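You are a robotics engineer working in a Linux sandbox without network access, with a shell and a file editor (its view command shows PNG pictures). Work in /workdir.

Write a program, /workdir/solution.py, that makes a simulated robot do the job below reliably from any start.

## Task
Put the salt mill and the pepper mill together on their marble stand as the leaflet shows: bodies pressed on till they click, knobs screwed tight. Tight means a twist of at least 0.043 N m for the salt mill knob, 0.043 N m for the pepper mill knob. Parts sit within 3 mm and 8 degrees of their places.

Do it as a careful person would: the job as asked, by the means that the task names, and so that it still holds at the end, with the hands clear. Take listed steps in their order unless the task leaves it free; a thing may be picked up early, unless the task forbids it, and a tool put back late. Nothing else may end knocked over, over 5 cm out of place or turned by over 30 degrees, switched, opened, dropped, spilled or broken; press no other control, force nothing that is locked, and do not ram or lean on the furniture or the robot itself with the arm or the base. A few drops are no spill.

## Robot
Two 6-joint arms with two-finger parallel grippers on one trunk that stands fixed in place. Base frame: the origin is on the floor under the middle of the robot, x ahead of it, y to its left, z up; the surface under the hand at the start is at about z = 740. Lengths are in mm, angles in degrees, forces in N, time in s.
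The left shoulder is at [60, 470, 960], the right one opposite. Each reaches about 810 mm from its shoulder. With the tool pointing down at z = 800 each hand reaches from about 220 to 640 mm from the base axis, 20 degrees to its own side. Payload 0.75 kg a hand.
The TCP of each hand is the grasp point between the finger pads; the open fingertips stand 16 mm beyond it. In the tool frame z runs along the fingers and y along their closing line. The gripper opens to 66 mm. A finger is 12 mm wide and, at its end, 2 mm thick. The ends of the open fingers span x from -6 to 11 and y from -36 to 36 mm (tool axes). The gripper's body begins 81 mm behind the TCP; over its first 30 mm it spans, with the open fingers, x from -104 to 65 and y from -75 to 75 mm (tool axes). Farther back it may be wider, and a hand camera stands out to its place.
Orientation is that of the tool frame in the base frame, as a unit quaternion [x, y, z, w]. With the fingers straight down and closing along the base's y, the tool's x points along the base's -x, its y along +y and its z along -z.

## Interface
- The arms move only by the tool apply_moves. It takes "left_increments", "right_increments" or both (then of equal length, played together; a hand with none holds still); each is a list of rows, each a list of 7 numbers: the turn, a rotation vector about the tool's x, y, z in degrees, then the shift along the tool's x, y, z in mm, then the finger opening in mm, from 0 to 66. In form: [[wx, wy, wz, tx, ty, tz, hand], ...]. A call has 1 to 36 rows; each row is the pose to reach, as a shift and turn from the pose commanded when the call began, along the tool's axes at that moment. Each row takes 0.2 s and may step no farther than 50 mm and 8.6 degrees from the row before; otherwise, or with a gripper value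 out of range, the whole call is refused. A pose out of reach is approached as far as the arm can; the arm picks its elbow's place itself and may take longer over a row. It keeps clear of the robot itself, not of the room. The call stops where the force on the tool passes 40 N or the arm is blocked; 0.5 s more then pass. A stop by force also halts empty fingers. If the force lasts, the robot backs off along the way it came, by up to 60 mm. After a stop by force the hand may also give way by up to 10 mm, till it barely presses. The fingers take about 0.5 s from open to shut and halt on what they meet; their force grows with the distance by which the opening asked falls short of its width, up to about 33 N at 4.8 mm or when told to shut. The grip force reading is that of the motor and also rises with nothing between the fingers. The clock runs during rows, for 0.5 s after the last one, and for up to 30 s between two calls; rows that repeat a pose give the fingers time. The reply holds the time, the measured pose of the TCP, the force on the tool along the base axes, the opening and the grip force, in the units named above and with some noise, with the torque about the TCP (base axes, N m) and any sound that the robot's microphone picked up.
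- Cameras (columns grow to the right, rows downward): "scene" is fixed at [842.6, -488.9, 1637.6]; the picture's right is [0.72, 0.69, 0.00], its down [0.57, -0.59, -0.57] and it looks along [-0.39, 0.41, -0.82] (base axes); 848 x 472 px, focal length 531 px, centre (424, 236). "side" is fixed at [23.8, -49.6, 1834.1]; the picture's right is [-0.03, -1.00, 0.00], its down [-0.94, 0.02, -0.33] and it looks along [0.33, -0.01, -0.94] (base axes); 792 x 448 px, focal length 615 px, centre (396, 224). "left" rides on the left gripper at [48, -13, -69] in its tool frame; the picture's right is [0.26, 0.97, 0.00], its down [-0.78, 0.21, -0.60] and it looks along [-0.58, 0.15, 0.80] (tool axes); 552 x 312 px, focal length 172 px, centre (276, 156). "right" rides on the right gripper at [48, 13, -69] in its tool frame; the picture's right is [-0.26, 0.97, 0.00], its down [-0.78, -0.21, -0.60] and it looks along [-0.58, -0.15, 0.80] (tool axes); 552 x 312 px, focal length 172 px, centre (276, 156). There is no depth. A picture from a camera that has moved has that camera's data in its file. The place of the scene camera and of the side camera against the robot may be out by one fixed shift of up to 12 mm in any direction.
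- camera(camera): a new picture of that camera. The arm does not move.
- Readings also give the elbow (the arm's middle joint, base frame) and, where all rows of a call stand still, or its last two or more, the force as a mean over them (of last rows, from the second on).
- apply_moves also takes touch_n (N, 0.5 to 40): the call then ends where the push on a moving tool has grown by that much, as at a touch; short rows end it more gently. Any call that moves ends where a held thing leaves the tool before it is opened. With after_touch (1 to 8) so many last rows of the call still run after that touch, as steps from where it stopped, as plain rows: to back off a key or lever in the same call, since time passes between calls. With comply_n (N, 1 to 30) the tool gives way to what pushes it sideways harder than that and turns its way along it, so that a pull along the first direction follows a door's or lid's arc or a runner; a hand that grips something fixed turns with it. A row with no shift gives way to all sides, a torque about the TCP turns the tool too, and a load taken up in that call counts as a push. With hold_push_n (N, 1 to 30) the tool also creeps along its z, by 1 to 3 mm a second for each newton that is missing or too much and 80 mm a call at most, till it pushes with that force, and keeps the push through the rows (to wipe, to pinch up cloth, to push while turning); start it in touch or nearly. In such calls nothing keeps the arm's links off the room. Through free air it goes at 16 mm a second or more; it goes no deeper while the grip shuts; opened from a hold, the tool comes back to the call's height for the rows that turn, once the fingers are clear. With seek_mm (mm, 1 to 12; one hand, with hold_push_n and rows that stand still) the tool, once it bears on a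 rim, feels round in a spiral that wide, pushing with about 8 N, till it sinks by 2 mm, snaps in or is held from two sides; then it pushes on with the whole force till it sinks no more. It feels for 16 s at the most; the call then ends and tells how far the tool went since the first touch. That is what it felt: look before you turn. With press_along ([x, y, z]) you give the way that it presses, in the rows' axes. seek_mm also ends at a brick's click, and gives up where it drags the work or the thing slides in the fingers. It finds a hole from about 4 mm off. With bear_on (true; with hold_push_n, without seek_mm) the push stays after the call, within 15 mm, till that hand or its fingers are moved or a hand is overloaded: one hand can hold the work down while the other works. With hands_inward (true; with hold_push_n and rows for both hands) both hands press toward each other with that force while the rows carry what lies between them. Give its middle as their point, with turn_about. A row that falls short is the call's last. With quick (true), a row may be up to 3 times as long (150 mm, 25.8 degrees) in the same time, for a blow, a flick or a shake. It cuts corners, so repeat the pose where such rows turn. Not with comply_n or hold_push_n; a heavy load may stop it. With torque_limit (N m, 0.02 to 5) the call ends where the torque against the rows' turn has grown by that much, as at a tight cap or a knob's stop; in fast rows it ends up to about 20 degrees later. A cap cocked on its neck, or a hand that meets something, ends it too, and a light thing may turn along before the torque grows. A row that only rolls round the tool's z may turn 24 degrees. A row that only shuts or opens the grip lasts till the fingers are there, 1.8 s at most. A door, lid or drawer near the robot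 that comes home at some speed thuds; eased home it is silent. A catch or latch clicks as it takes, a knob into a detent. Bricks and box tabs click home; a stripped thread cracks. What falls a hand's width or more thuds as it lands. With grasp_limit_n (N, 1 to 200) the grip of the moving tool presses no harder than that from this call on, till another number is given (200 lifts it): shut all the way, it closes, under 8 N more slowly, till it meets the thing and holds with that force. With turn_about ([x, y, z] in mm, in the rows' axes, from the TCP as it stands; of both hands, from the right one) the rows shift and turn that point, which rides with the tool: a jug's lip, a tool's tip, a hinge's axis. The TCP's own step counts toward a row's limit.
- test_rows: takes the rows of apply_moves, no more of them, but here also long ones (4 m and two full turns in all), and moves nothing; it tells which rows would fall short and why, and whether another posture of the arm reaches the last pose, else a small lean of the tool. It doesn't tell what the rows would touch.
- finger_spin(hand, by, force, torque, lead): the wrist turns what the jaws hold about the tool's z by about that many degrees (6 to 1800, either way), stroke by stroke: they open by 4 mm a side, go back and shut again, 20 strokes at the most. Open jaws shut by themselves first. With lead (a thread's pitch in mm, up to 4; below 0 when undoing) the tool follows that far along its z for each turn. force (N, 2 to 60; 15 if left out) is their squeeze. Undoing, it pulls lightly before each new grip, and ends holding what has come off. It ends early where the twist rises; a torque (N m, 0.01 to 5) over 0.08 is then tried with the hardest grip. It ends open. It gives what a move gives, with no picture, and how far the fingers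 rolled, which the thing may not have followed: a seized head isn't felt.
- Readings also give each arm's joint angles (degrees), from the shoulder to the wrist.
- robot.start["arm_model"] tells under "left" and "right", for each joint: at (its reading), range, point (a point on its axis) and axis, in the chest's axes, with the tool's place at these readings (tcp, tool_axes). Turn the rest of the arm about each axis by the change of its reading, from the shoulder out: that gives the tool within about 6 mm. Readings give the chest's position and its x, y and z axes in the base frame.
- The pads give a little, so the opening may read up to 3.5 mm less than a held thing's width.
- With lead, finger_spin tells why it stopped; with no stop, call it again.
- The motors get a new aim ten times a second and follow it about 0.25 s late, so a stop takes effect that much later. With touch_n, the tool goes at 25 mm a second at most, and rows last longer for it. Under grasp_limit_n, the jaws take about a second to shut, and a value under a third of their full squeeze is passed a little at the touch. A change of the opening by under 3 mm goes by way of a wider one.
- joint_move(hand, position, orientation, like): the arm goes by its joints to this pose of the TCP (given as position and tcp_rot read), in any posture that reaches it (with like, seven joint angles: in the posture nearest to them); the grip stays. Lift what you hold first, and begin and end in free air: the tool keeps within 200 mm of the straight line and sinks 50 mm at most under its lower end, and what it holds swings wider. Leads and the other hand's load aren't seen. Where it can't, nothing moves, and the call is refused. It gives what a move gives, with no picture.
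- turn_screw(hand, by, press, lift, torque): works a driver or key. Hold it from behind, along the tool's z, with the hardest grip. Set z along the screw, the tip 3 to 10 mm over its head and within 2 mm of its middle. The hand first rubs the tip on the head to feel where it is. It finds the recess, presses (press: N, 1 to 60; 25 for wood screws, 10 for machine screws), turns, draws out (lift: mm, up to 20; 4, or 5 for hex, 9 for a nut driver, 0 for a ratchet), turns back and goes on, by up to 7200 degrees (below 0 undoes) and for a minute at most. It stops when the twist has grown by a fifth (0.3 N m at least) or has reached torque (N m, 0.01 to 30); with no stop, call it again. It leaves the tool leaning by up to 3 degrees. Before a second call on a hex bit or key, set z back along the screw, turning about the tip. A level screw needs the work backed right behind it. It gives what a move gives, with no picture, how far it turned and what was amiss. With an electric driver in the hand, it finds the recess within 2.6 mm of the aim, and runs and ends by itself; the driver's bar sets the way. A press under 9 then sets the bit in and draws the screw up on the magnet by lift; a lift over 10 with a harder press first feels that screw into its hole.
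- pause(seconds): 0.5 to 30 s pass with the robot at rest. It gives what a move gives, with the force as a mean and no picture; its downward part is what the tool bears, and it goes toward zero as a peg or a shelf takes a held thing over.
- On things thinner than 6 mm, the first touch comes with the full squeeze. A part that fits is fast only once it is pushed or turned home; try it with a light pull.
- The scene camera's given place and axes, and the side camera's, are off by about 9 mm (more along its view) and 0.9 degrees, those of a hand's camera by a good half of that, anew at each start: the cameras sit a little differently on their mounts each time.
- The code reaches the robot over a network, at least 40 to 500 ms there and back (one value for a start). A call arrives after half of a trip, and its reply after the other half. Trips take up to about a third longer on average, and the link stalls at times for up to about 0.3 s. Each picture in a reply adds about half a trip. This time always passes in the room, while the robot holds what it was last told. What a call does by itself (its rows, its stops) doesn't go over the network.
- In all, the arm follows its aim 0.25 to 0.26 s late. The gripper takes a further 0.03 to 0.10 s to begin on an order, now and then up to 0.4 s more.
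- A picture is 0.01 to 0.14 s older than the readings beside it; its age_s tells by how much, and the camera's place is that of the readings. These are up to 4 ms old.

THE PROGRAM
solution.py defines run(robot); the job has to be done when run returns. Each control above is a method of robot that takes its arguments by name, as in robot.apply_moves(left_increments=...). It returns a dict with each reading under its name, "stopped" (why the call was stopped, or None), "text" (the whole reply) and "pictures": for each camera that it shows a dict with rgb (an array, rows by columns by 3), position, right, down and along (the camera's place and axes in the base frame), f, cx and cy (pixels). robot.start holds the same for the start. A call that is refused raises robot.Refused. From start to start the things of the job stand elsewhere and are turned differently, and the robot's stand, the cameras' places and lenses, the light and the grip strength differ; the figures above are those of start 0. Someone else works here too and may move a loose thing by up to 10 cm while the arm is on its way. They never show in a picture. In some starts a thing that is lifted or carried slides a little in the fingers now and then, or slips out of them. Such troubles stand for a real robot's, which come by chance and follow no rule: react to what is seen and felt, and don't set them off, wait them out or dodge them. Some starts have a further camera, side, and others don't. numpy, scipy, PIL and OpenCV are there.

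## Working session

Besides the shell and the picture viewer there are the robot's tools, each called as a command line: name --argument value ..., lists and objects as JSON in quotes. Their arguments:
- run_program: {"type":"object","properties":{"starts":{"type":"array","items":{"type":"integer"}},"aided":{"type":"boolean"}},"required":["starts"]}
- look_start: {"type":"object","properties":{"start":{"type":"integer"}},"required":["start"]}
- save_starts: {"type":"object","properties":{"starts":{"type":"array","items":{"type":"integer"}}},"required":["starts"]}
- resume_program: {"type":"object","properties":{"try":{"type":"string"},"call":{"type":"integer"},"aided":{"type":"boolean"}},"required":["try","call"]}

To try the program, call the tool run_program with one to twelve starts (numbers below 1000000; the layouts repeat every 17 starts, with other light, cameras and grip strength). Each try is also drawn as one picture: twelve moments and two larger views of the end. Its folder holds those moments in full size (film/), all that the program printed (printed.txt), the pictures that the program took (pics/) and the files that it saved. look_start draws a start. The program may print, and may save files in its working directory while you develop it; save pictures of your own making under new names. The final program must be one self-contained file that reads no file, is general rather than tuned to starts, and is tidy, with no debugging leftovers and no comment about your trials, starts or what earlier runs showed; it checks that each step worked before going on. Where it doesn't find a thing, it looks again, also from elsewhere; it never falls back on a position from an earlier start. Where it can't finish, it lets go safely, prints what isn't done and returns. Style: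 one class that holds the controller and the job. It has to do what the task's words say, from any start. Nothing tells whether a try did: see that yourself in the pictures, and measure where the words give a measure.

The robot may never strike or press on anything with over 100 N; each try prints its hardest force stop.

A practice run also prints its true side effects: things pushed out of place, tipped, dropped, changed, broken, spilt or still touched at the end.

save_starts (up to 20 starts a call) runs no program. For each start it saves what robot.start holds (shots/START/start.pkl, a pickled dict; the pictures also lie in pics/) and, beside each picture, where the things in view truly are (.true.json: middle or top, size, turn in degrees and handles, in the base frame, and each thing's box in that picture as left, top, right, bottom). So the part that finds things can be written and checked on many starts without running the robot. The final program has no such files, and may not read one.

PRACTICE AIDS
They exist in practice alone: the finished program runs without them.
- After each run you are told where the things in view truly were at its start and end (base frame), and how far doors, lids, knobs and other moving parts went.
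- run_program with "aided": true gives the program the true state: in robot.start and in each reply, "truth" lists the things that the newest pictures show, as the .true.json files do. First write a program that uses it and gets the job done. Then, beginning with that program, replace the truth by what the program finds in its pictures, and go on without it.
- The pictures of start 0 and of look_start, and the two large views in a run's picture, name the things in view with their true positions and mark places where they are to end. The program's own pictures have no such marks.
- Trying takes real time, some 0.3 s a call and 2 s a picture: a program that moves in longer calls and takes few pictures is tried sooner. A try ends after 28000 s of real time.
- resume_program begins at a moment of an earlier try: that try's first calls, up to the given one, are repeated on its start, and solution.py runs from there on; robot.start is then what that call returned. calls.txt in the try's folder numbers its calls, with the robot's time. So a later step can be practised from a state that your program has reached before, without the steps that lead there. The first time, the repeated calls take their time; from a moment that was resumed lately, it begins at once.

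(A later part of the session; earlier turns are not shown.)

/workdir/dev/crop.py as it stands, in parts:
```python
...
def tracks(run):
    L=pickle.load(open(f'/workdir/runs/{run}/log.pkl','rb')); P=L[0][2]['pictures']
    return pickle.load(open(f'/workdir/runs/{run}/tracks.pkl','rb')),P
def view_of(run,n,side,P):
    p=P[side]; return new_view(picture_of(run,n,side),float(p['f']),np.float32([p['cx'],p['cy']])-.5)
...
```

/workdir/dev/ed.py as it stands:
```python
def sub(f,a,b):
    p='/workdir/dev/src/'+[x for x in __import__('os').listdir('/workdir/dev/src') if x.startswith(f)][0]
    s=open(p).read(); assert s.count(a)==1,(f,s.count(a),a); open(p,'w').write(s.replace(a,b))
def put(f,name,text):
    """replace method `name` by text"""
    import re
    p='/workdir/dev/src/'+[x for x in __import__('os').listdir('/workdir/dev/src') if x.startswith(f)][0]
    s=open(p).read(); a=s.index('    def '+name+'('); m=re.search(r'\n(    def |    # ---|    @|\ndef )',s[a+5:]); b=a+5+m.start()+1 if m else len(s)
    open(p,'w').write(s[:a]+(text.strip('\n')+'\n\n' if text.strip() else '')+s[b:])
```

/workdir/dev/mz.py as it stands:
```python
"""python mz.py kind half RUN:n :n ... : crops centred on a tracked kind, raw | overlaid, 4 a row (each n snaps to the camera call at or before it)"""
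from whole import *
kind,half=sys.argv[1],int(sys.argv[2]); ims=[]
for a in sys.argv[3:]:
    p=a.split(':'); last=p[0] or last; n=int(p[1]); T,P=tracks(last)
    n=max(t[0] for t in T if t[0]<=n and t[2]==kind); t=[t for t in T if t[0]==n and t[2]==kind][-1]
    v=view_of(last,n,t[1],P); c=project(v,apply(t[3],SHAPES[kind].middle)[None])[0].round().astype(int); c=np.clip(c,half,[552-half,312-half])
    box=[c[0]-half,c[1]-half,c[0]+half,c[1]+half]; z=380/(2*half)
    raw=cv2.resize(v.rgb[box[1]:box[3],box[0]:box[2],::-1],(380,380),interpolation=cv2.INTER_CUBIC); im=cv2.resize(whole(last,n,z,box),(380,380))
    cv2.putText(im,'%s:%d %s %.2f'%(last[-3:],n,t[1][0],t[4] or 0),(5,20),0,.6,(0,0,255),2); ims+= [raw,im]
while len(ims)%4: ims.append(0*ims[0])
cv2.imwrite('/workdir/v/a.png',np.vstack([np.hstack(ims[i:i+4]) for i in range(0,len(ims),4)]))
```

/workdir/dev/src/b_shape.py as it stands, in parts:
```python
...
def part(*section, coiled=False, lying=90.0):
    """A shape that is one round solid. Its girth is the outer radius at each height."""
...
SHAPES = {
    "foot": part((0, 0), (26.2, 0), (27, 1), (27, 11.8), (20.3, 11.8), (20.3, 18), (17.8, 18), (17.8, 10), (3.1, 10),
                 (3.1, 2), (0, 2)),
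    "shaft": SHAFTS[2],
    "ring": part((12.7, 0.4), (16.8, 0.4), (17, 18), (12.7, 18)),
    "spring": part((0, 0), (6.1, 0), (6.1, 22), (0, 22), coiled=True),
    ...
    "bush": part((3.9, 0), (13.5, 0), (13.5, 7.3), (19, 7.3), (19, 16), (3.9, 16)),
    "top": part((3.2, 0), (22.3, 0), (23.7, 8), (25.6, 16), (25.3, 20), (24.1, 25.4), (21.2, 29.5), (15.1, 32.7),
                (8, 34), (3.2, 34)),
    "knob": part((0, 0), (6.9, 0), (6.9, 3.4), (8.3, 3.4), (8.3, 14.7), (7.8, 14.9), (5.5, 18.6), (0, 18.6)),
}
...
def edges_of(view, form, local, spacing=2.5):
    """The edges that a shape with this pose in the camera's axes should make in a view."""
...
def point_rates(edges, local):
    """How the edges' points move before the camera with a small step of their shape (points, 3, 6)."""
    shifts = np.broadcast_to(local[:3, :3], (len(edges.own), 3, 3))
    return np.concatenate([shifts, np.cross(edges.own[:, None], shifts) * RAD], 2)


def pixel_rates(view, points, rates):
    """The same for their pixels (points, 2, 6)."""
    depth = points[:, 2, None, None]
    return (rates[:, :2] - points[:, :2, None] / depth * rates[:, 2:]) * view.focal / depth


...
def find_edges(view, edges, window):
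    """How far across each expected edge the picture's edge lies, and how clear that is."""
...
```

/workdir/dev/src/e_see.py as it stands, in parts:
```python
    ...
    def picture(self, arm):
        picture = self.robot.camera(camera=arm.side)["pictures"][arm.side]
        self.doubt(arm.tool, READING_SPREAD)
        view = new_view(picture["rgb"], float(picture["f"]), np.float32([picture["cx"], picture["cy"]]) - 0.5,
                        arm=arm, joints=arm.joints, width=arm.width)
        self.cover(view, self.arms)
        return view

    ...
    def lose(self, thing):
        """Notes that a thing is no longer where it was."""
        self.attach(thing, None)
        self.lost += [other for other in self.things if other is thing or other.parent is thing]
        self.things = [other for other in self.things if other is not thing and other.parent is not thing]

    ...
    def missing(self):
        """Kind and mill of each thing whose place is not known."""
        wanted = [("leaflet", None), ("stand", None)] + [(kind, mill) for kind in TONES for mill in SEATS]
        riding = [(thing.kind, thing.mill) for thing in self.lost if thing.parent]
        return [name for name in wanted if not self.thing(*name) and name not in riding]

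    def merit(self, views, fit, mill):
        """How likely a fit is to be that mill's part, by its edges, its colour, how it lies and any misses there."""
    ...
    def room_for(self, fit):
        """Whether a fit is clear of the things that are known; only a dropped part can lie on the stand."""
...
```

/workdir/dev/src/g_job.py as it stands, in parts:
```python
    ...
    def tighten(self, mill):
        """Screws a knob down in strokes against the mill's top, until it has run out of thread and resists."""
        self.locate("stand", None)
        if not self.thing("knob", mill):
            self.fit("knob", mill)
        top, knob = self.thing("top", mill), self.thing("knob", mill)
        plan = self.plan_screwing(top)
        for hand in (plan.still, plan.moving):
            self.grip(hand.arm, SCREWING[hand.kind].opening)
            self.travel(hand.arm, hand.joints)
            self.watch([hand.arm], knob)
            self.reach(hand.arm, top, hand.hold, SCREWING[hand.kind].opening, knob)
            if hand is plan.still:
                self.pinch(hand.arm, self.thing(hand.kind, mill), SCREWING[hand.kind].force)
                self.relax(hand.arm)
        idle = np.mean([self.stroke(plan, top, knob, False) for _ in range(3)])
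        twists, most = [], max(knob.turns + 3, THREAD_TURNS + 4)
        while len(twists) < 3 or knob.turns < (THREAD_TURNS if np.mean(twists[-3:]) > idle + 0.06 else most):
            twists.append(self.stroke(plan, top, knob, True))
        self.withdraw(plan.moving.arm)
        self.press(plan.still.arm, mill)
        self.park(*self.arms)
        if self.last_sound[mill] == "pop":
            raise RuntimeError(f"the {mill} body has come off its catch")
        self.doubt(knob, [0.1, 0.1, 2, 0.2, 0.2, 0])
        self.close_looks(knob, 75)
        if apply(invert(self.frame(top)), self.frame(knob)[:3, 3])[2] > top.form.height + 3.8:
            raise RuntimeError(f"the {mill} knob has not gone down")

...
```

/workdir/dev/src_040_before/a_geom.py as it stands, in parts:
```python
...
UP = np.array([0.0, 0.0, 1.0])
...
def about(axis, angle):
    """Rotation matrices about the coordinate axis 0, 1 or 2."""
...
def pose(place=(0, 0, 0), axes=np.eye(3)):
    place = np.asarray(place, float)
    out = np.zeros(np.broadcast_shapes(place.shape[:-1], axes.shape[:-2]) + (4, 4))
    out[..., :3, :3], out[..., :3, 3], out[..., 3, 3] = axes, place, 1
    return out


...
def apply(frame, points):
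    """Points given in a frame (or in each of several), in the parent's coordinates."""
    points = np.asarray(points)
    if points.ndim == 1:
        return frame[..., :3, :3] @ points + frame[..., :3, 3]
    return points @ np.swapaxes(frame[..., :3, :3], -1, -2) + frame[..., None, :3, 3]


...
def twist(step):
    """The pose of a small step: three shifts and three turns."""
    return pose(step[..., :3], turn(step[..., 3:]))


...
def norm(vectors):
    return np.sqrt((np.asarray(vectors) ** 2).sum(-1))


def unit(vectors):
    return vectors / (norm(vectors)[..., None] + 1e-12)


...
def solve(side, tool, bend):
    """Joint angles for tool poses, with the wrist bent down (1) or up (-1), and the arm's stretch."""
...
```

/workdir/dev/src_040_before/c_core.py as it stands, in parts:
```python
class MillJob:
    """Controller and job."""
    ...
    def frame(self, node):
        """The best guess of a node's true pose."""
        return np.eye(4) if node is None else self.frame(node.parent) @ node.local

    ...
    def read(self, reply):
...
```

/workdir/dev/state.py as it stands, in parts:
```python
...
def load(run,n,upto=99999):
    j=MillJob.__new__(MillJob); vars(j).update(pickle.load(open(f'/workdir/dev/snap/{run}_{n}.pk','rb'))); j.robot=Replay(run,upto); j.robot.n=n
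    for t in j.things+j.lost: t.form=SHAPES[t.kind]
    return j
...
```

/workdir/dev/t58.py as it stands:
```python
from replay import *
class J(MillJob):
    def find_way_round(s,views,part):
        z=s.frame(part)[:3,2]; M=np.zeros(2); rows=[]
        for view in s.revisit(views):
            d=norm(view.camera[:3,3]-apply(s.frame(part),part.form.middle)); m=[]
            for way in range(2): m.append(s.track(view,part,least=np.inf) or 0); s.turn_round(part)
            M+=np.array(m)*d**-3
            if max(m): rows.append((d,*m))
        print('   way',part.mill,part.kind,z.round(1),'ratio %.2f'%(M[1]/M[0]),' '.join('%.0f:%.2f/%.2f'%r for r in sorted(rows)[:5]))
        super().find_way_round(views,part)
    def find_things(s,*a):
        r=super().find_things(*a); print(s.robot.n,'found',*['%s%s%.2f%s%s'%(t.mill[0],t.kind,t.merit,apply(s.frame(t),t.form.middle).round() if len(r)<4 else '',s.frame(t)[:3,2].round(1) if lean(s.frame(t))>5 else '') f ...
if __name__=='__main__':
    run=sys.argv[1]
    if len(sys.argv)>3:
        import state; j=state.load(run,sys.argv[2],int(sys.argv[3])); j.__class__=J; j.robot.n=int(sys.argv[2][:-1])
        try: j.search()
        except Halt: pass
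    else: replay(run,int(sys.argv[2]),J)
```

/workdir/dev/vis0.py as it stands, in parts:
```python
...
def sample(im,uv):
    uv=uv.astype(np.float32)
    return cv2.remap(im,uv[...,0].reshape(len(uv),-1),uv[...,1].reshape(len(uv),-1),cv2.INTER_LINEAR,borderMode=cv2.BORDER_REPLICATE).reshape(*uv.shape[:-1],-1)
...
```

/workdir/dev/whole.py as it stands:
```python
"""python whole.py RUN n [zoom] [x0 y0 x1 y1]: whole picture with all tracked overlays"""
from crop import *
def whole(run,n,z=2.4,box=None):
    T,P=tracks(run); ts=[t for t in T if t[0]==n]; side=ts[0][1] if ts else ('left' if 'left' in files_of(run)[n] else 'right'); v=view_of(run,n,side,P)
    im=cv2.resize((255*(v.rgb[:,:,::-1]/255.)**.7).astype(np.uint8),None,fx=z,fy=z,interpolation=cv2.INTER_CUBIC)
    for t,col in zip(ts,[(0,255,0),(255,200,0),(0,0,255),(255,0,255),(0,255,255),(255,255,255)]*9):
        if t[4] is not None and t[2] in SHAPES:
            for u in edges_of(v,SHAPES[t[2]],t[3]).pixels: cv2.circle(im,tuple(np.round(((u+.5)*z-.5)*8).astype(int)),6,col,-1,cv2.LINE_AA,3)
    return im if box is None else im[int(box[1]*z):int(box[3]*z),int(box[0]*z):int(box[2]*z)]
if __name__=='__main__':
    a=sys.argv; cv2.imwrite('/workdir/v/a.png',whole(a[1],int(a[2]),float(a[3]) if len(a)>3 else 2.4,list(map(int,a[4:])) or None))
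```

View /workdir/v/a.png

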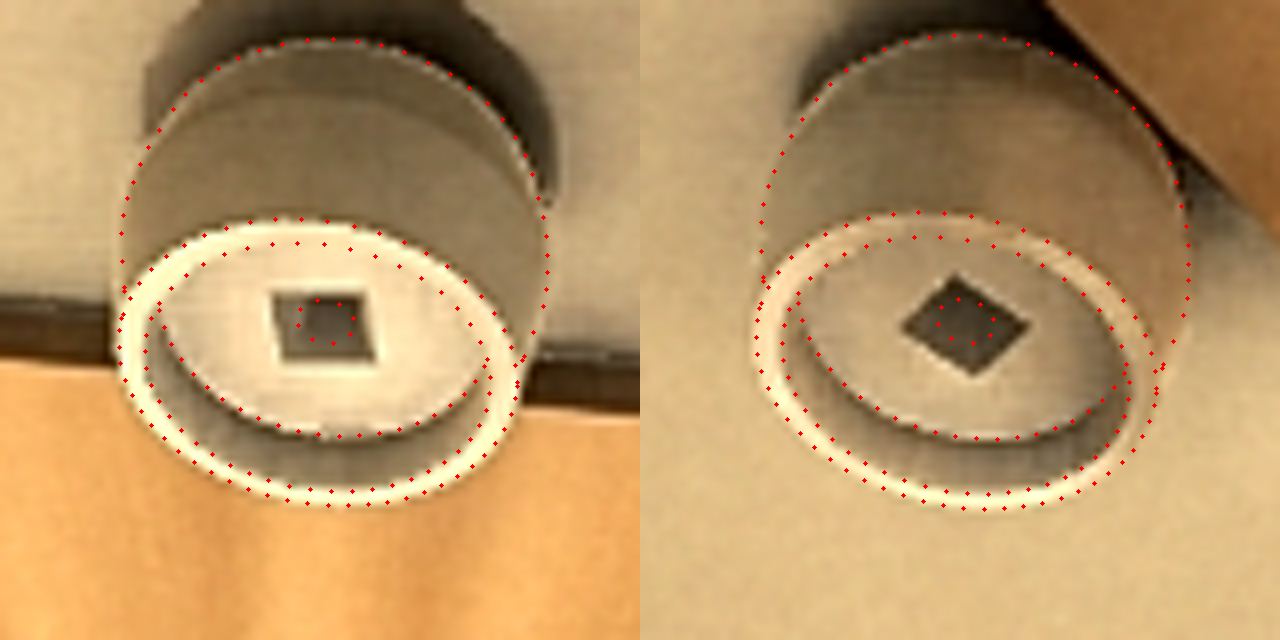

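```bash
cd /workdir/dev; python - <<'E'
from ed import *
sub('b','''    "top": part((3.2, 0), (22.3, 0), (23.7, 8), (25.6, 16), (25.3, 20), (24.1, 25.4), (21.2, 29.5), (15.1, 32.7),
                (8, 34), (3.2, 34)),''','''    "top": part((3.2, 13), (5.6, 8.5), (20, 8.5), (20, 0), (22.6, 0), (23.7, 8), (25.6, 16), (25.3, 20), (24.1, 25.4),
                (21.2, 29.5), (15.1, 32.7), (8, 34), (3.2, 34)),''')
E
python mz.py knob 22 039_start108:1943 :1946 :1953 :1957 :1959 :1964
```

```text
(no output)
```

View /workdir/v/a.png

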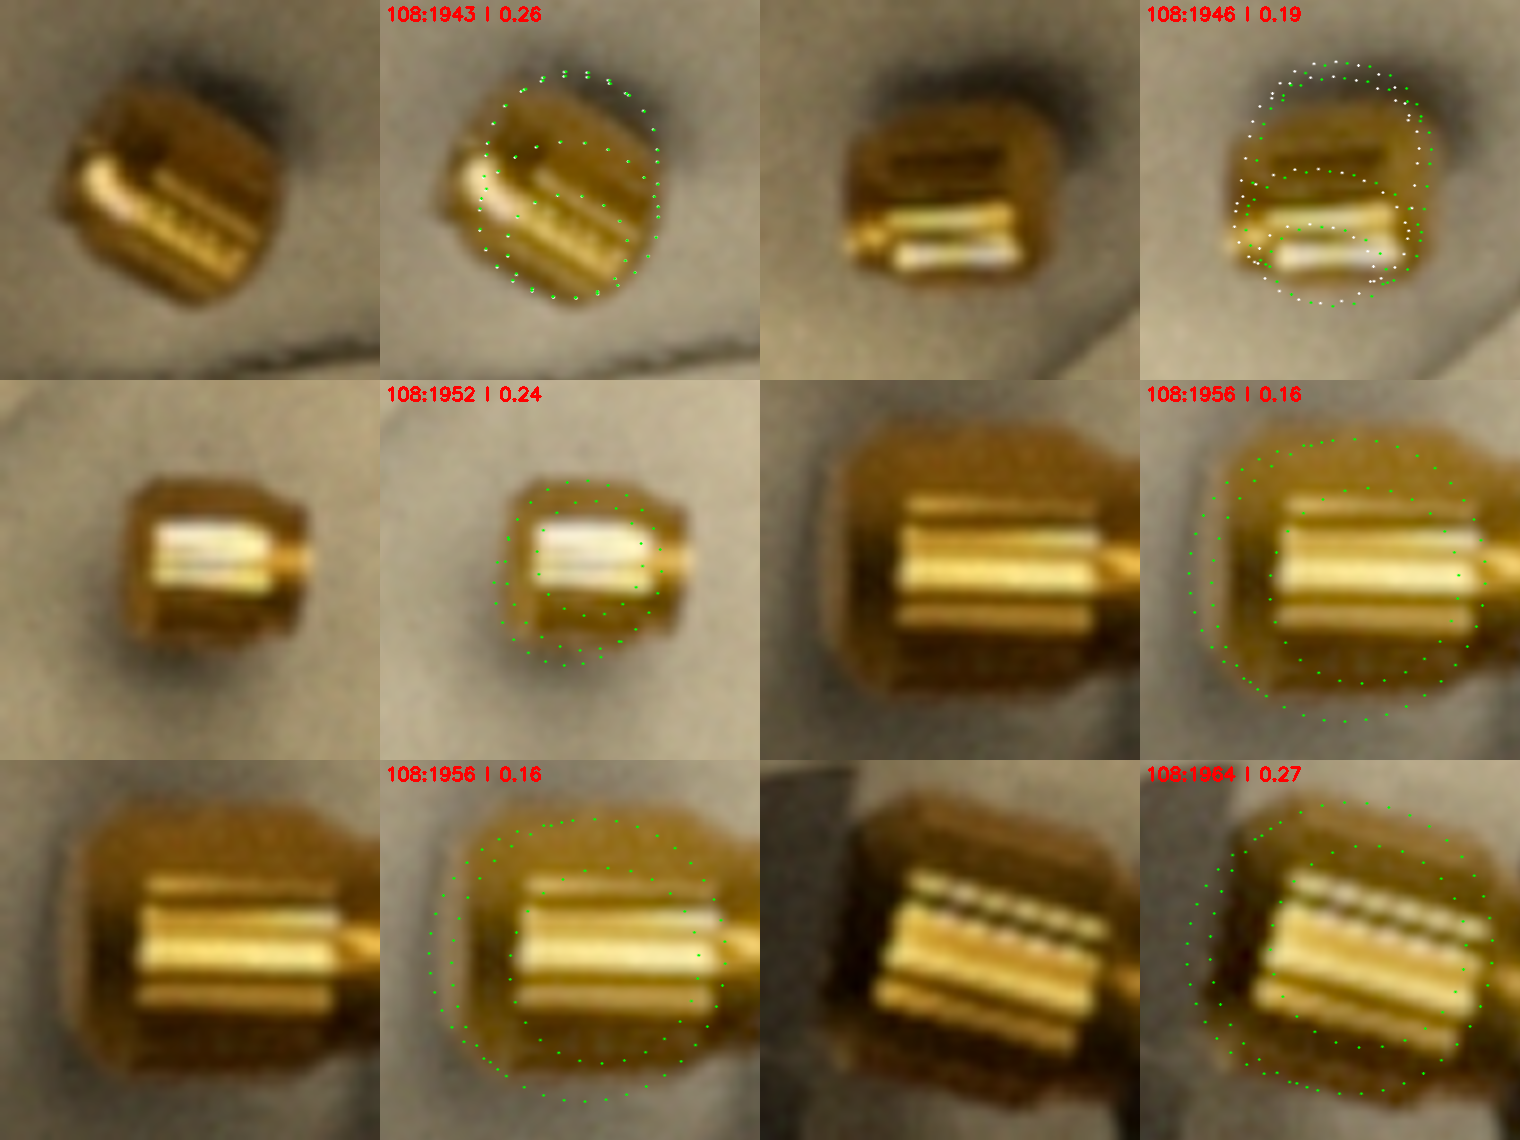

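```bash
cd /workdir/dev; cat > t60.py <<'E'
from replay import *
run='039_start108'; T,P=tracks(run)
def fit(v,loc,f,ws=(4,3,2.5,2,1.5,1.5)):
    for w in ws:
        e=edges_of(v,f,loc); r=(e.across[...,None]*pixel_rates(v,e.points,point_rates(e,loc))).sum(1); o,wt=find_edges(v,e,w); wt=wt/(1+(o/(.5*w))**2)**2
        loc=loc@twist(np.linalg.solve(r.T@(r*wt[:,None])+np.eye(6)*np.array([.5,.5,.5,.05,.05,9]),r.T@(wt*o)))
    return loc,(wt/1).mean()
F={'old':SHAPES['knob'],'new':part((0,0),(6.3,0),(6.3,1.5),(8.3,4.5),(8.3,15),(7.6,16.3),(5,18.7),(0,18.7))}
ims=[]
for n in (1943,1946,1952,1954,1956,1964):
    t=[t for t in T if t[0]==n and t[2]=='knob'][0]; v=view_of(run,n,t[1],P); txt=''
    for name,f in F.items():
        res=[]
        for h in range(0,360,15):
            l=t[3]@pose(UP*8.5,about(2,h)@about(1,90))@pose(-UP*9.3); res.append((*fit(v,l,f)[::-1],h))
        res.sort(key=lambda r:-r[0]); txt+=' %s up %.2f lying %s'%(name,fit(v,t[3],f)[1],[(round(r[0],2),r[2]) for r in res[:4]])
        e=edges_of(v,f,res[0][1]); c=e.pixels.mean(0).round().astype(int); im=cv2.resize(v.rgb[c[1]-25:c[1]+25,c[0]-25:c[0]+25,::-1],(400,400),interpolation=cv2.INTER_CUBIC)
        for p in (e.pixels-c+25.5)*8: cv2.circle(im,tuple(p.round().astype(int)),2,(0,0,255),-1)
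        ims.append(im)
    print(n,txt.replace('np.float64',''))
cv2.imwrite('/workdir/v/a.png',np.vstack([np.hstack(ims[i:i+4]) for i in (0,4,8)]))
E
python t60.py
```

```text
Traceback (most recent call last):
  File "/workdir/dev/t60.py", line 17, in <module>
    e=edges_of(v,f,res[0][1]); c=e.pixels.mean(0).round().astype(int); im=cv2.resize(v.rgb[c[1]-25:c[1]+25,c[0]-25:c[0]+25,::-1],(400,400),interpolation=cv2.INTER_CUBIC)
                                                                          ~~~~~~~~~~^^^^^^^^^^^^^^^^^^^^^^^^^^^^^^^^^^^^^^^^^^^^^^^^^^^^^^^^^^^^^^^^^^^^^^^^^^^^^^^^^^^^^
cv2.error: OpenCV(4.12.0) /io/opencv/modules/imgproc/src/resize.cpp:4208: error: (-215:Assertion failed) !ssize.empty() in function 'resize'
```

View /workdir/v/a.png

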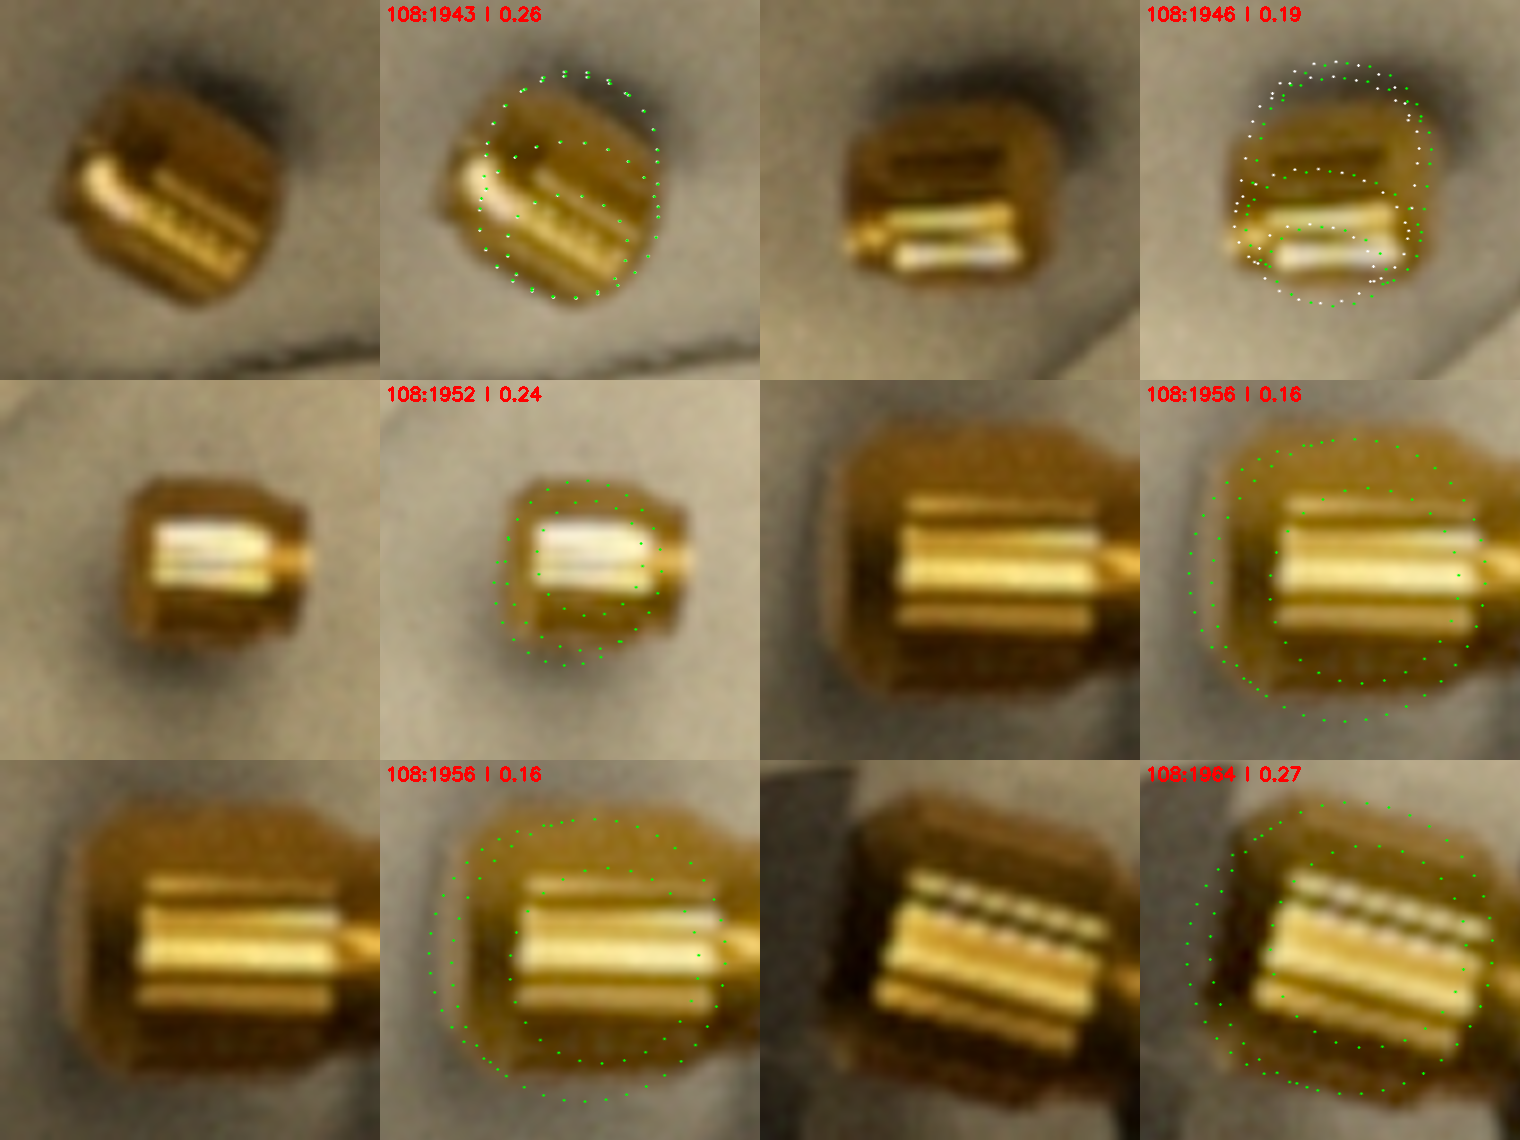

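```bash
cd /workdir/dev; sed -i "s/t\[2\]=='knob'\]\[0\]/t[2]=='knob' and t[4] is not None][-1]/" t60.py; python t60.py
```

```text
1943  old up 0.34 lying [((0.35), 165), ((0.35), 180), ((0.34), 330), ((0.32), 345)] new up 0.47 lying [((0.58), 180), ((0.58), 45), ((0.54), 195), ((0.44), 225)]
1946  old up 0.23 lying [((0.32), 210), ((0.31), 225), ((0.3), 90), ((0.28), 135)] new up 0.28 lying [((0.51), 45), ((0.45), 90), ((0.45), 210), ((0.4), 60)]
1952  old up 0.32 lying [((0.41), 45), ((0.37), 225), ((0.37), 135), ((0.35), 120)] new up 0.37 lying [((0.66), 45), ((0.57), 225), ((0.53), 210), ((0.47), 30)]
1954  old up 0.28 lying [((0.29), 45), ((0.25), 315), ((0.24), 300), ((0.24), 345)] new up 0.34 lying [((0.56), 225), ((0.42), 45), ((0.39), 210), ((0.35), 240)]
1956  old up 0.26 lying [((0.36), 315), ((0.35), 135), ((0.3), 300), ((0.27), 45)] new up 0.38 lying [((0.33), 30), ((0.33), 225), ((0.32), 210), ((0.31), 45)]
1964  old up 0.31 lying [((0.35), 120), ((0.29), 210), ((0.27), 135), ((0.26), 30)] new up 0.31 lying [((0.49), 300), ((0.42), 30), ((0.4), 105), ((0.37), 210)]
```

View /workdir/v/a.png

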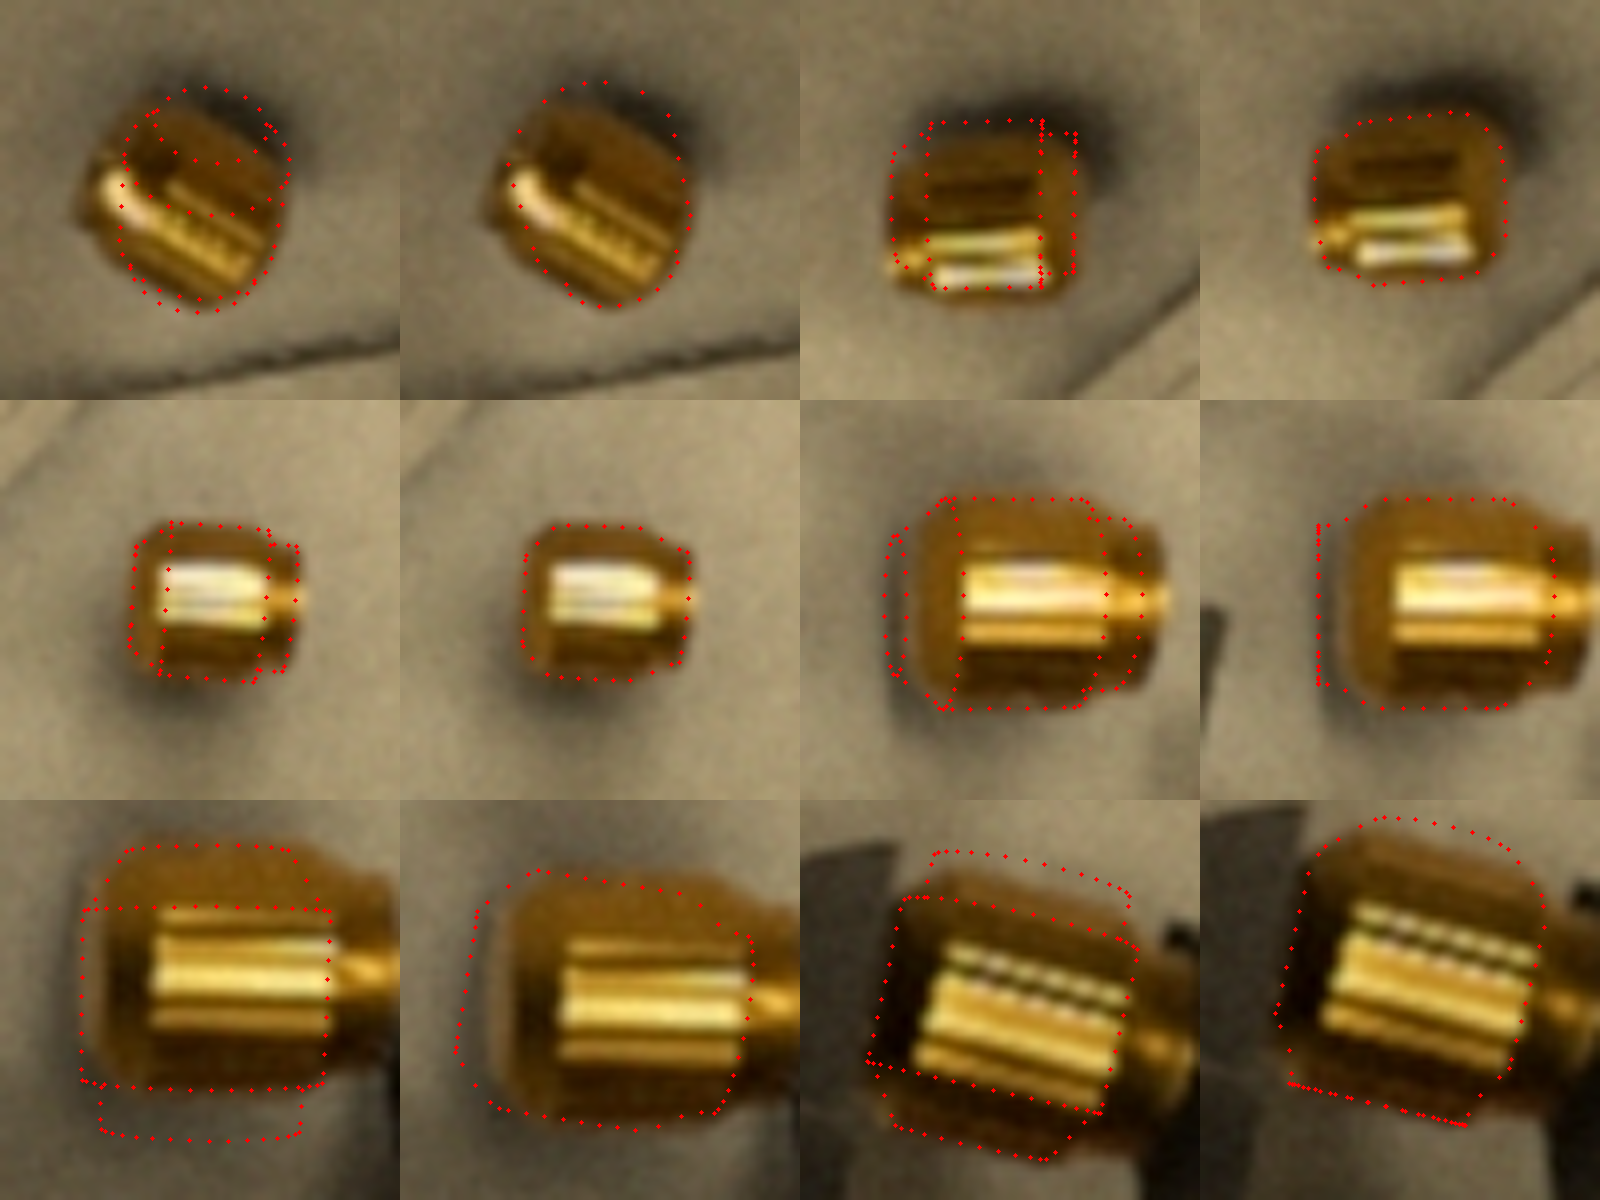

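```bash
cd /workdir/dev; cat > t61.py <<'E'
from replay import *
import random
G=sys.modules['off'].__dict__
G['develop']=functools.lru_cache(maxsize=200)(G['develop'].__wrapped__)
def fit(v,loc,f,ws=(2,1.5,1.2)):
    for w in ws:
        e=edges_of(v,f,loc,1.5); r=(e.across[...,None]*pixel_rates(v,e.points,point_rates(e,loc))).sum(1); o,wt=find_edges(v,e,w); wt=wt/(1+(o/(.45*w))**2)**2
        loc=loc@twist(np.linalg.solve(r.T@(r*wt[:,None])+np.eye(6)*np.array([1,1,1,.3,.3,9]),r.T@(wt*o)))
    return loc,(wt/1).mean()
def form(p): return part((0,0),(p[0],0),(p[1],p[2]),(p[6],p[3]),(p[6],p[4]),(p[5],p[7]),(0,p[7]))
p=np.array([6.3,6.3,1.5,4.5,15.3,5.3,8.3,18.8]); V=[]; random.seed(1)
T,P=tracks('039_start108')
for n,h,dx in ((1943,45,0),(1946,45,0),(1952,45,0),(1954,45,2),(1956,45,2.5)):
    t=[t for t in T if t[0]==n and t[2]=='knob' and t[4] is not None][-1]; v=view_of('039_start108',n,t[1],P)
    l=t[3]@pose(UP*8.5,about(2,h)@about(1,90))@pose(-UP*(9.3+dx)); V+=[(v,fit(v,l,form(p),(4,3,2))[0],'L')]*2
for run in '039_start103 039_start105 039_start107 039_start109 039_start111 039_start114 038_start37 038_start41'.split():
    T,P=tracks(run); c=[t for t in T if t[2]=='knob' and (t[4] or 0)>.3 and 70<norm(t[3][:3,3])<125]
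    ang=lambda t:np.degrees(np.arccos(-unit(t[3][:3,3])@t[3][:3,2]))
    c=[t for t in c if ang(t)>45]; first=min(t[0] for t in c); c=[t for t in c if t[0]<first+45]
    for t in random.sample(c,min(5,len(c))): V.append((view_of(run,t[0],t[1],P),t[3],'U'))
print(len(V))
def score(f): 
    m=np.array([fit(v,l,f)[1] for v,l,k in V]); return m.mean(),m[:10].mean(),m[10:].mean()
print('old',np.round(score(SHAPES['knob']),3)); best=score(form(p)); print(np.round(best,3))
for step in (.8,.4):
    for i in range(8):
        for sg in (1,-1):
            for _ in range(4):
                q=p.copy(); q[i]+=sg*step*(.3 if i>5 else 1); s=score(form(q)) if 0<q[2]<q[3] else (0,)
                if s[0]>best[0]+.001: best,p=s,q
                else: break
    print(p,np.round(best,3),flush=True)
ims=[]; f=form(p)
for v,l,k in V[:10:2]+V[10::2][:19]:
    l,m=fit(v,l,f); e=edges_of(v,f,l); c=e.pixels.mean(0).round().astype(int); im=cv2.resize(cv2.getRectSubPix(np.ascontiguousarray(v.rgb[:,:,::-1]),(63,63),tuple(map(float,c))),(252,252),interpolation=cv2.INTER_CUBIC)
    for q in (e.pixels-c+31.5)*4: cv2.circle(im,tuple(q.round().astype(int)),1,(0,0,255),-1)
    cv2.putText(im,'%.2f'%m,(4,18),0,.6,(0,255,0),2); ims.append(im)
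while len(ims)%6: ims.append(0*ims[0])
cv2.imwrite('/workdir/v/a.png',np.vstack([np.hstack(ims[i:i+6]) for i in range(0,len(ims),6)]))
E
time python t61.py
```

```text
30
old [0.31 0.27 0.32]
[0.42 0.48 0.39]
[ 6.3  7.1  0.7  5.3 16.1  5.3  8.3 18.8] [0.43 0.49 0.4 ]
[ 6.3  7.1  0.7  5.3 15.7  5.3  8.3 18.8] [0.44 0.49 0.41]
real	0m7.382s
user	0m7.242s
sys	0m0.204s
```

View /workdir/v/a.png

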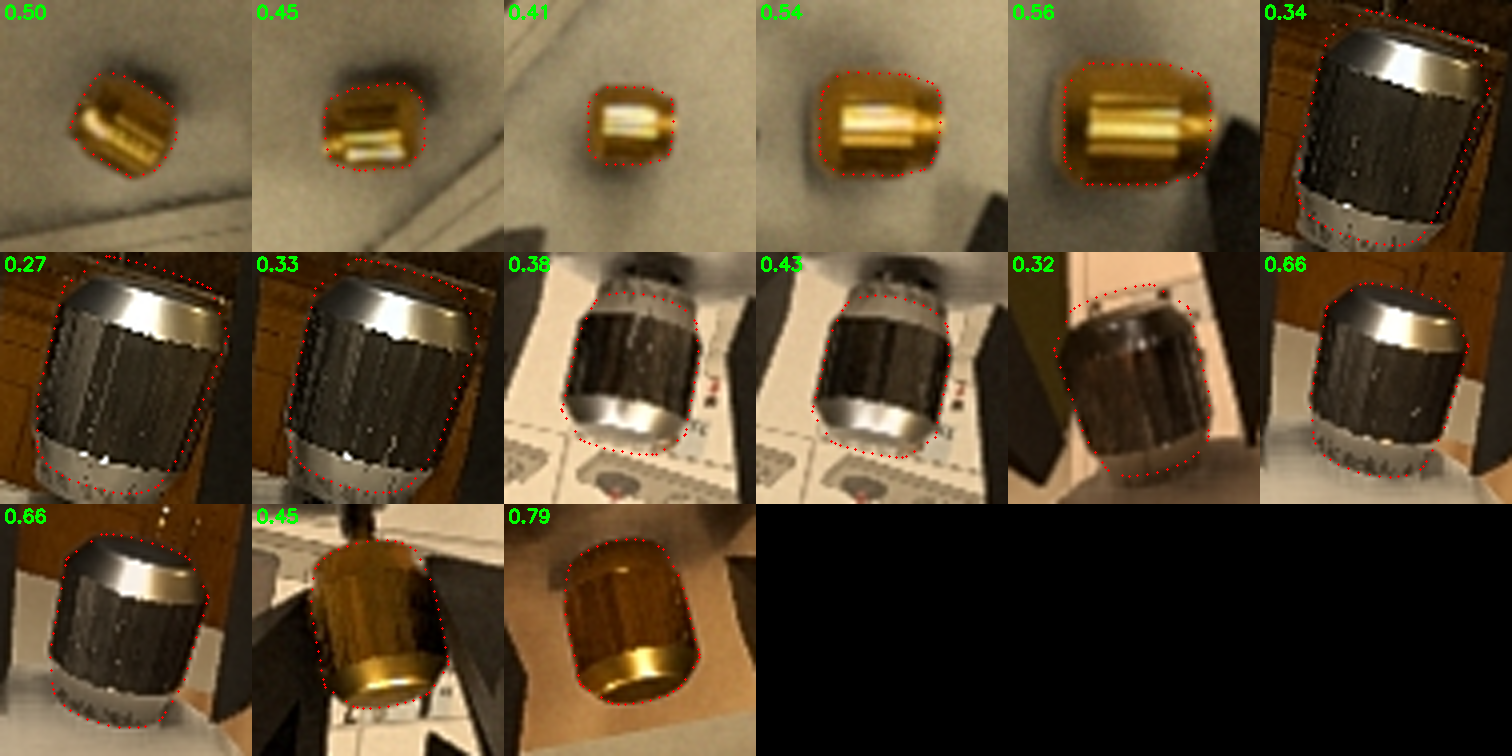

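```bash
cd /workdir/dev; python - <<'E'
s=open('t61.py').read()
s=s.replace("def form(p): return part((0,0),(p[0],0),(p[1],p[2]),(p[6],p[3]),(p[6],p[4]),(p[5],p[7]),(0,p[7]))",
"def form(p): return part((0,0),(p[0],0),(p[0],p[2]),(p[1],p[3]),(p[6],p[3]),(p[6],p[4]),(p[6]-.2,p[4]),(p[5],p[7]-.2),(p[5],p[7]),(0,p[7]))")
s=s.replace("p=np.array([6.3,6.3,1.5,4.5,15.3,5.3,8.3,18.8])","p=np.array([6.6,7.9,2,5.2,15.5,5.4,8.3,18.6])")
s=s.replace("print(len(V))","""def refit(f):
    global V
    V=[(v,max((fit(v,l@pose(UP*dz)@pose(UP*9,about(a,t))@pose(-UP*9),f,(3,2,1.5,1.2)) for dz in(-2,-1,0,1,2) for a,t in((0,0),(0,6),(0,-6),(1,6),(1,-6))),key=lambda r:r[1])[0],k) for v,l,k in V]
refit(form(p))""").replace("    print(p,np.round(best,3),flush=True)","    print(p,np.round(best,3),flush=True); refit(form(p)); best=score(form(p))").replace("(.8,.4)","(.6,.3,.3)").replace("min(5,len(c))","min(7,len(c))").replace("first+45","first+450")
open('t61.py','w').write(s)
E
time python t61.py
```

```text
old [0.27 0.31 0.26]
[0.35 0.37 0.35]
[ 6.6   7.9   0.8   5.2  15.5   5.4   8.12 18.42] [0.36 0.37 0.36]
[ 6.3   7.9   0.8   4.9  15.5   5.4   8.03 18.33] [0.38 0.38 0.38]
[ 6.3   7.9   0.8   4.9  15.5   5.4   8.03 18.42] [0.39 0.4  0.39]
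real	0m46.144s
user	0m45.821s
sys	0m0.275s
```

View /workdir/v/a.png

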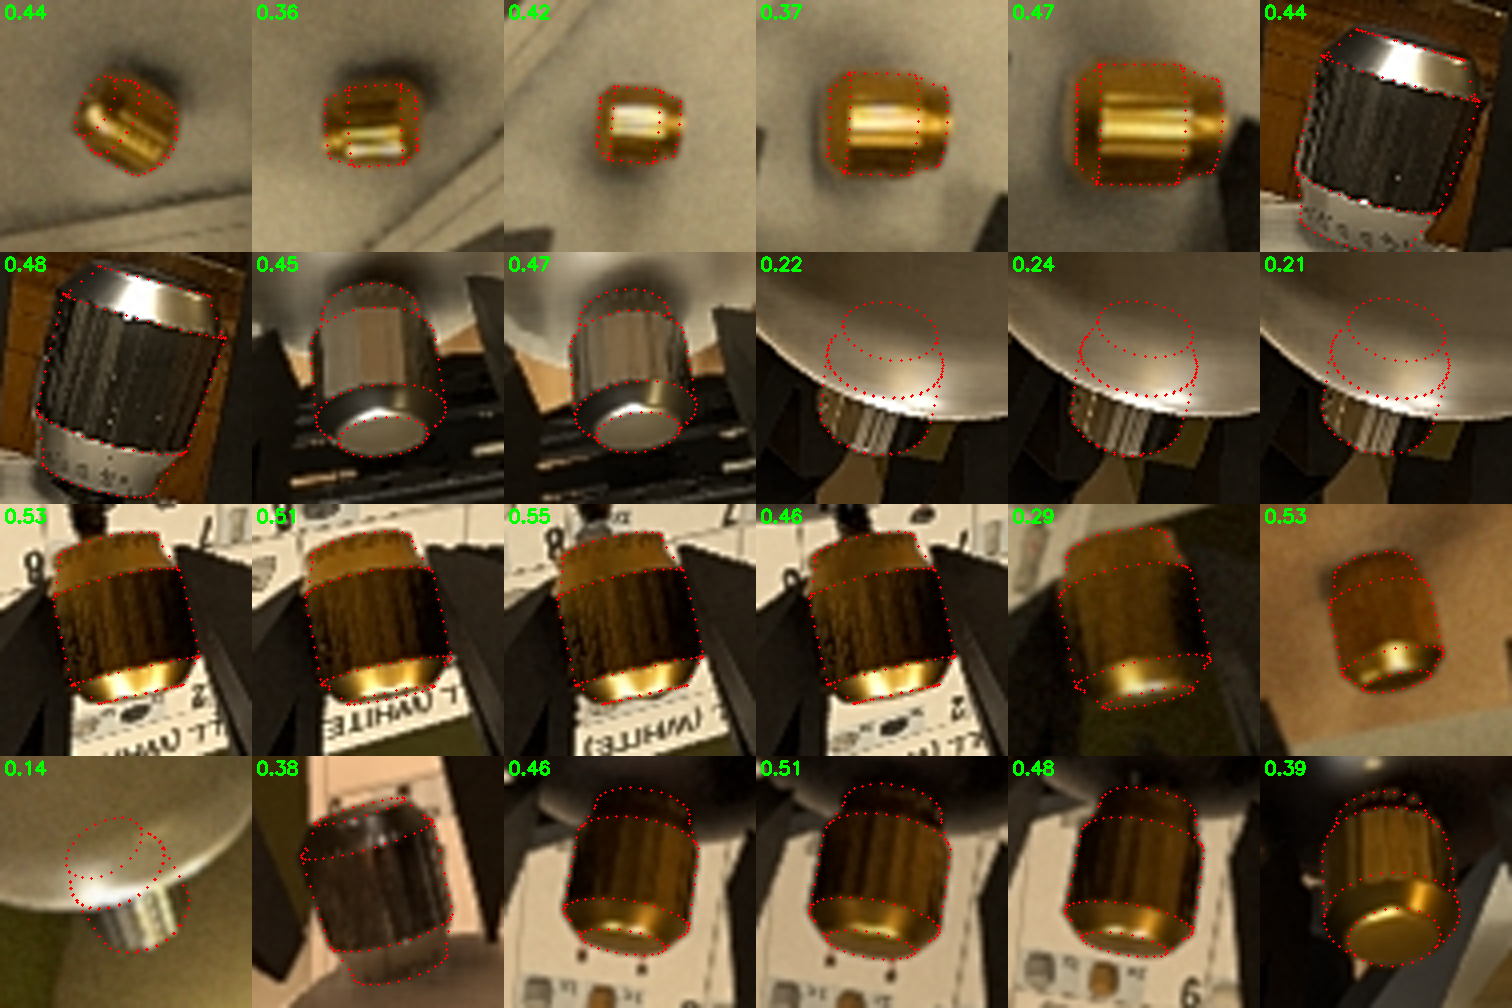

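```bash
cd /workdir/dev; python - <<'E'
from ed import *
sub('b','''    "knob": part((0, 0), (6.9, 0), (6.9, 3.4), (8.3, 3.4), (8.3, 14.7), (7.8, 14.9), (5.5, 18.6), (0, 18.6)),''','''    "knob": part((0, 0), (6.3, 0), (6.3, 0.8), (7.9, 4.9), (8.1, 4.9), (8.1, 15.5), (7.9, 15.5), (5.4, 18.3),
                 (5.4, 18.5), (0, 18.5)),''')
sub('g','top.form.height + 3.8:','top.form.height + 3.4:')
E
cat > t62.py <<'E'
"""find from a snapshot with all pictures up to a call: python t62.py RUN SNAP lo hi kind"""
from t58 import *
import state
run,sn,lo,hi,kind=sys.argv[1:6]; j=state.load(run,sn); j.__class__=J; r=j.robot; V=[]
for t in list(j.things):
    if t.kind==kind and not t.fitted and t.handled: j.lose(t)
for n in range(int(lo),int(hi)+1):
    name,kw,rep=r.L[n]
    if name!='camera': j.read(rep)
    else: r.n=n-1; V.append(j.picture(j.arms[kw['camera']=='right']))
def choose(views,fits):
    for m,f in sorted(((max(j.merit(views,f,m) for k,m in j.missing() if k==f.kind),f) for f in fits),key=lambda x:-x[0])[:6]: print('   %.2f %.2f'%(m,f.match),f.kind,apply(f.frame,SHAPES[f.kind].middle).round(),f.frame[:3,2].round(1),j.room_for(f))
    MillJob.choose(j,views,fits)
j.choose=choose; j.find_things(V)
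E
export OMP_NUM_THREADS=1 OPENBLAS_NUM_THREADS=1; (python t62.py 039_start108 1889s 1889 1940 knob; python t62.py 039_start108 1889s 1889 1947 knob; python t62.py 039_start116 998s 998 1020 top) > /tmp/a.txt 2>&1 & (python t62.py 039_start108 1889s 2007 2070 knob; python t62.py 039_start116 998s 998 1013 top; python t62.py 039_start116 961s 961 983 top) > /tmp/b.txt 2>&1; wait; cat /tmp/a.txt /tmp/b.txt | cut -c1-200; python - <<'E'
import pickle
L=pickle.load(open('/workdir/runs/039_start108/log.pkl','rb')); print(len(L))
E
```

```text
   0.15 0.40 knob [550. 123. 749.] [0. 0. 1.] True
   0.15 0.44 knob [550. 124. 751.] [ 0.3  0.3 -0.9] True
   0.13 0.38 knob [548. 122. 749.] [0. 0. 1.] True
   0.07 0.37 knob [548. 124. 750.] [-0.2  0.2 -1. ] True
   0.06 0.35 knob [548. 120. 751.] [-0.  -0.4 -0.9] True
   0.01 0.30 knob [551. 122. 748.] [ 0.7 -0.7  0. ] True
   way pepper knob [0. 0. 1.] ratio 1.10 310:0.26/0.29 334:0.33/0.42 356:0.40/0.41 403:0.41/0.33 414:0.29/0.34
1937 found pknob0.15[550. 123. 749.] []
   0.13 0.38 knob [551. 124. 749.] [0. 0. 1.] True
   0.09 0.39 knob [548. 124. 749.] [-0. -0. -1.] True
   0.07 0.36 knob [551. 122. 748.] [ 0.8 -0.7  0. ] True
   -0.12 0.25 knob [554. 121. 748.] [ 0.7 -0.7  0. ] True
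   -0.16 0.14 knob [ 505. -372.  762.] [-0.6  0.5 -0.6] True
   -0.21 0.12 knob [ 507. -376.  760.] [1.  0.1 0. ] True
   way pepper knob [0. 0. 1.] ratio 0.88 150:0.23/0.21 150:0.24/0.17 310:0.28/0.29 334:0.34/0.43 356:0.39/0.42
1946 found pknob0.13[551. 123. 749.] []
   0.31 0.69 top [512. 529. 757.] [ 0. -0. -1.] True
   0.31 0.59 top [512. 529. 760.] [-0.1 -0.1  1. ] True
   0.30 0.54 top [512. 531. 757.] [0. 0. 1.] True
   0.10 0.39 top [457. 155. 783.] [ 1. -0.  0.] True
   0.06 0.35 top [524. 257. 775.] [ 0.1 -0.3  0.9] True
   0.06 0.44 top [469. 244. 776.] [ 0.   0.8 -0.6] True
   way salt top [ 0. -0. -1.] ratio 0.92 182:0.47/0.47 182:0.49/0.43 306:0.42/0.35 314:0.46/0.42 354:0.51/0.42
1019 found stop0.31[512. 529. 756.][ 0.  0. -1.] []
   0.24 0.49 knob [408.  38. 766.] [0. 0. 1.] True
   0.15 0.44 knob [408.  39. 766.] [-0. -0. -1.] True
   0.07 0.36 knob [409.  39. 765.] [-1.   0.2  0. ] True
   0.04 0.36 knob [408.  36. 768.] [ 0.2 -0.2 -1. ] True
   -0.18 0.13 knob [ 506. -375.  760.] [-0.6  0.8  0. ] True
   -0.21 0.09 knob [ 461. -375.  760.] [1.  0.2 0. ] True
   way pepper knob [0. 0. 1.] ratio 1.07 300:0.24/0.38 323:0.40/0.39 334:0.44/0.48 354:0.48/0.40 401:0.33/0.31
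2069 found pknob0.24[408.  39. 767.] []
   0.39 0.67 top [511. 529. 757.] [ 0. -0. -1.] True
   0.25 0.49 top [513. 531. 757.] [0. 0. 1.] True
   0.23 0.51 top [510. 529. 762.] [-0.2 -0.2  1. ] True
   0.21 0.54 top [513. 524. 760.] [ 0.2 -0.3 -0.9] True
   0.19 0.48 top [508. 527. 766.] [-0.9 -0.4  0. ] True
   0.12 0.51 top [493. 243. 776.] [ 0.   0.8 -0.6] True
   way salt top [ 0. -0. -1.] ratio 0.85 306:0.43/0.35 314:0.47/0.41 353:0.49/0.41
1010 found stop0.39[511. 530. 757.][ 0.  0. -1.] []
   0.25 0.50 top [589. 525. 757.] [0. 0. 1.] True
   0.25 0.50 top [589. 525. 757.] [0. 0. 1.] True
   0.11 0.40 top [456. 156. 783.] [ 1. -0.  0.] True
   -0.01 0.34 top [458. 141. 783.] [1. 0. 0.] True
   -0.02 0.26 top [587. 529. 757.] [ 0. -0. -1.] True
   -0.04 0.25 top [540. 181. 774.] [ 0. -0. -1.] True
   way salt top [0. 0. 1.] ratio 0.41 182:0.41/0.17 183:0.40/0.15 326:0.51/0.17 345:0.52/0.26 399:0.45/0.21
982 found stop0.25[589. 524. 757.] []
2780
```

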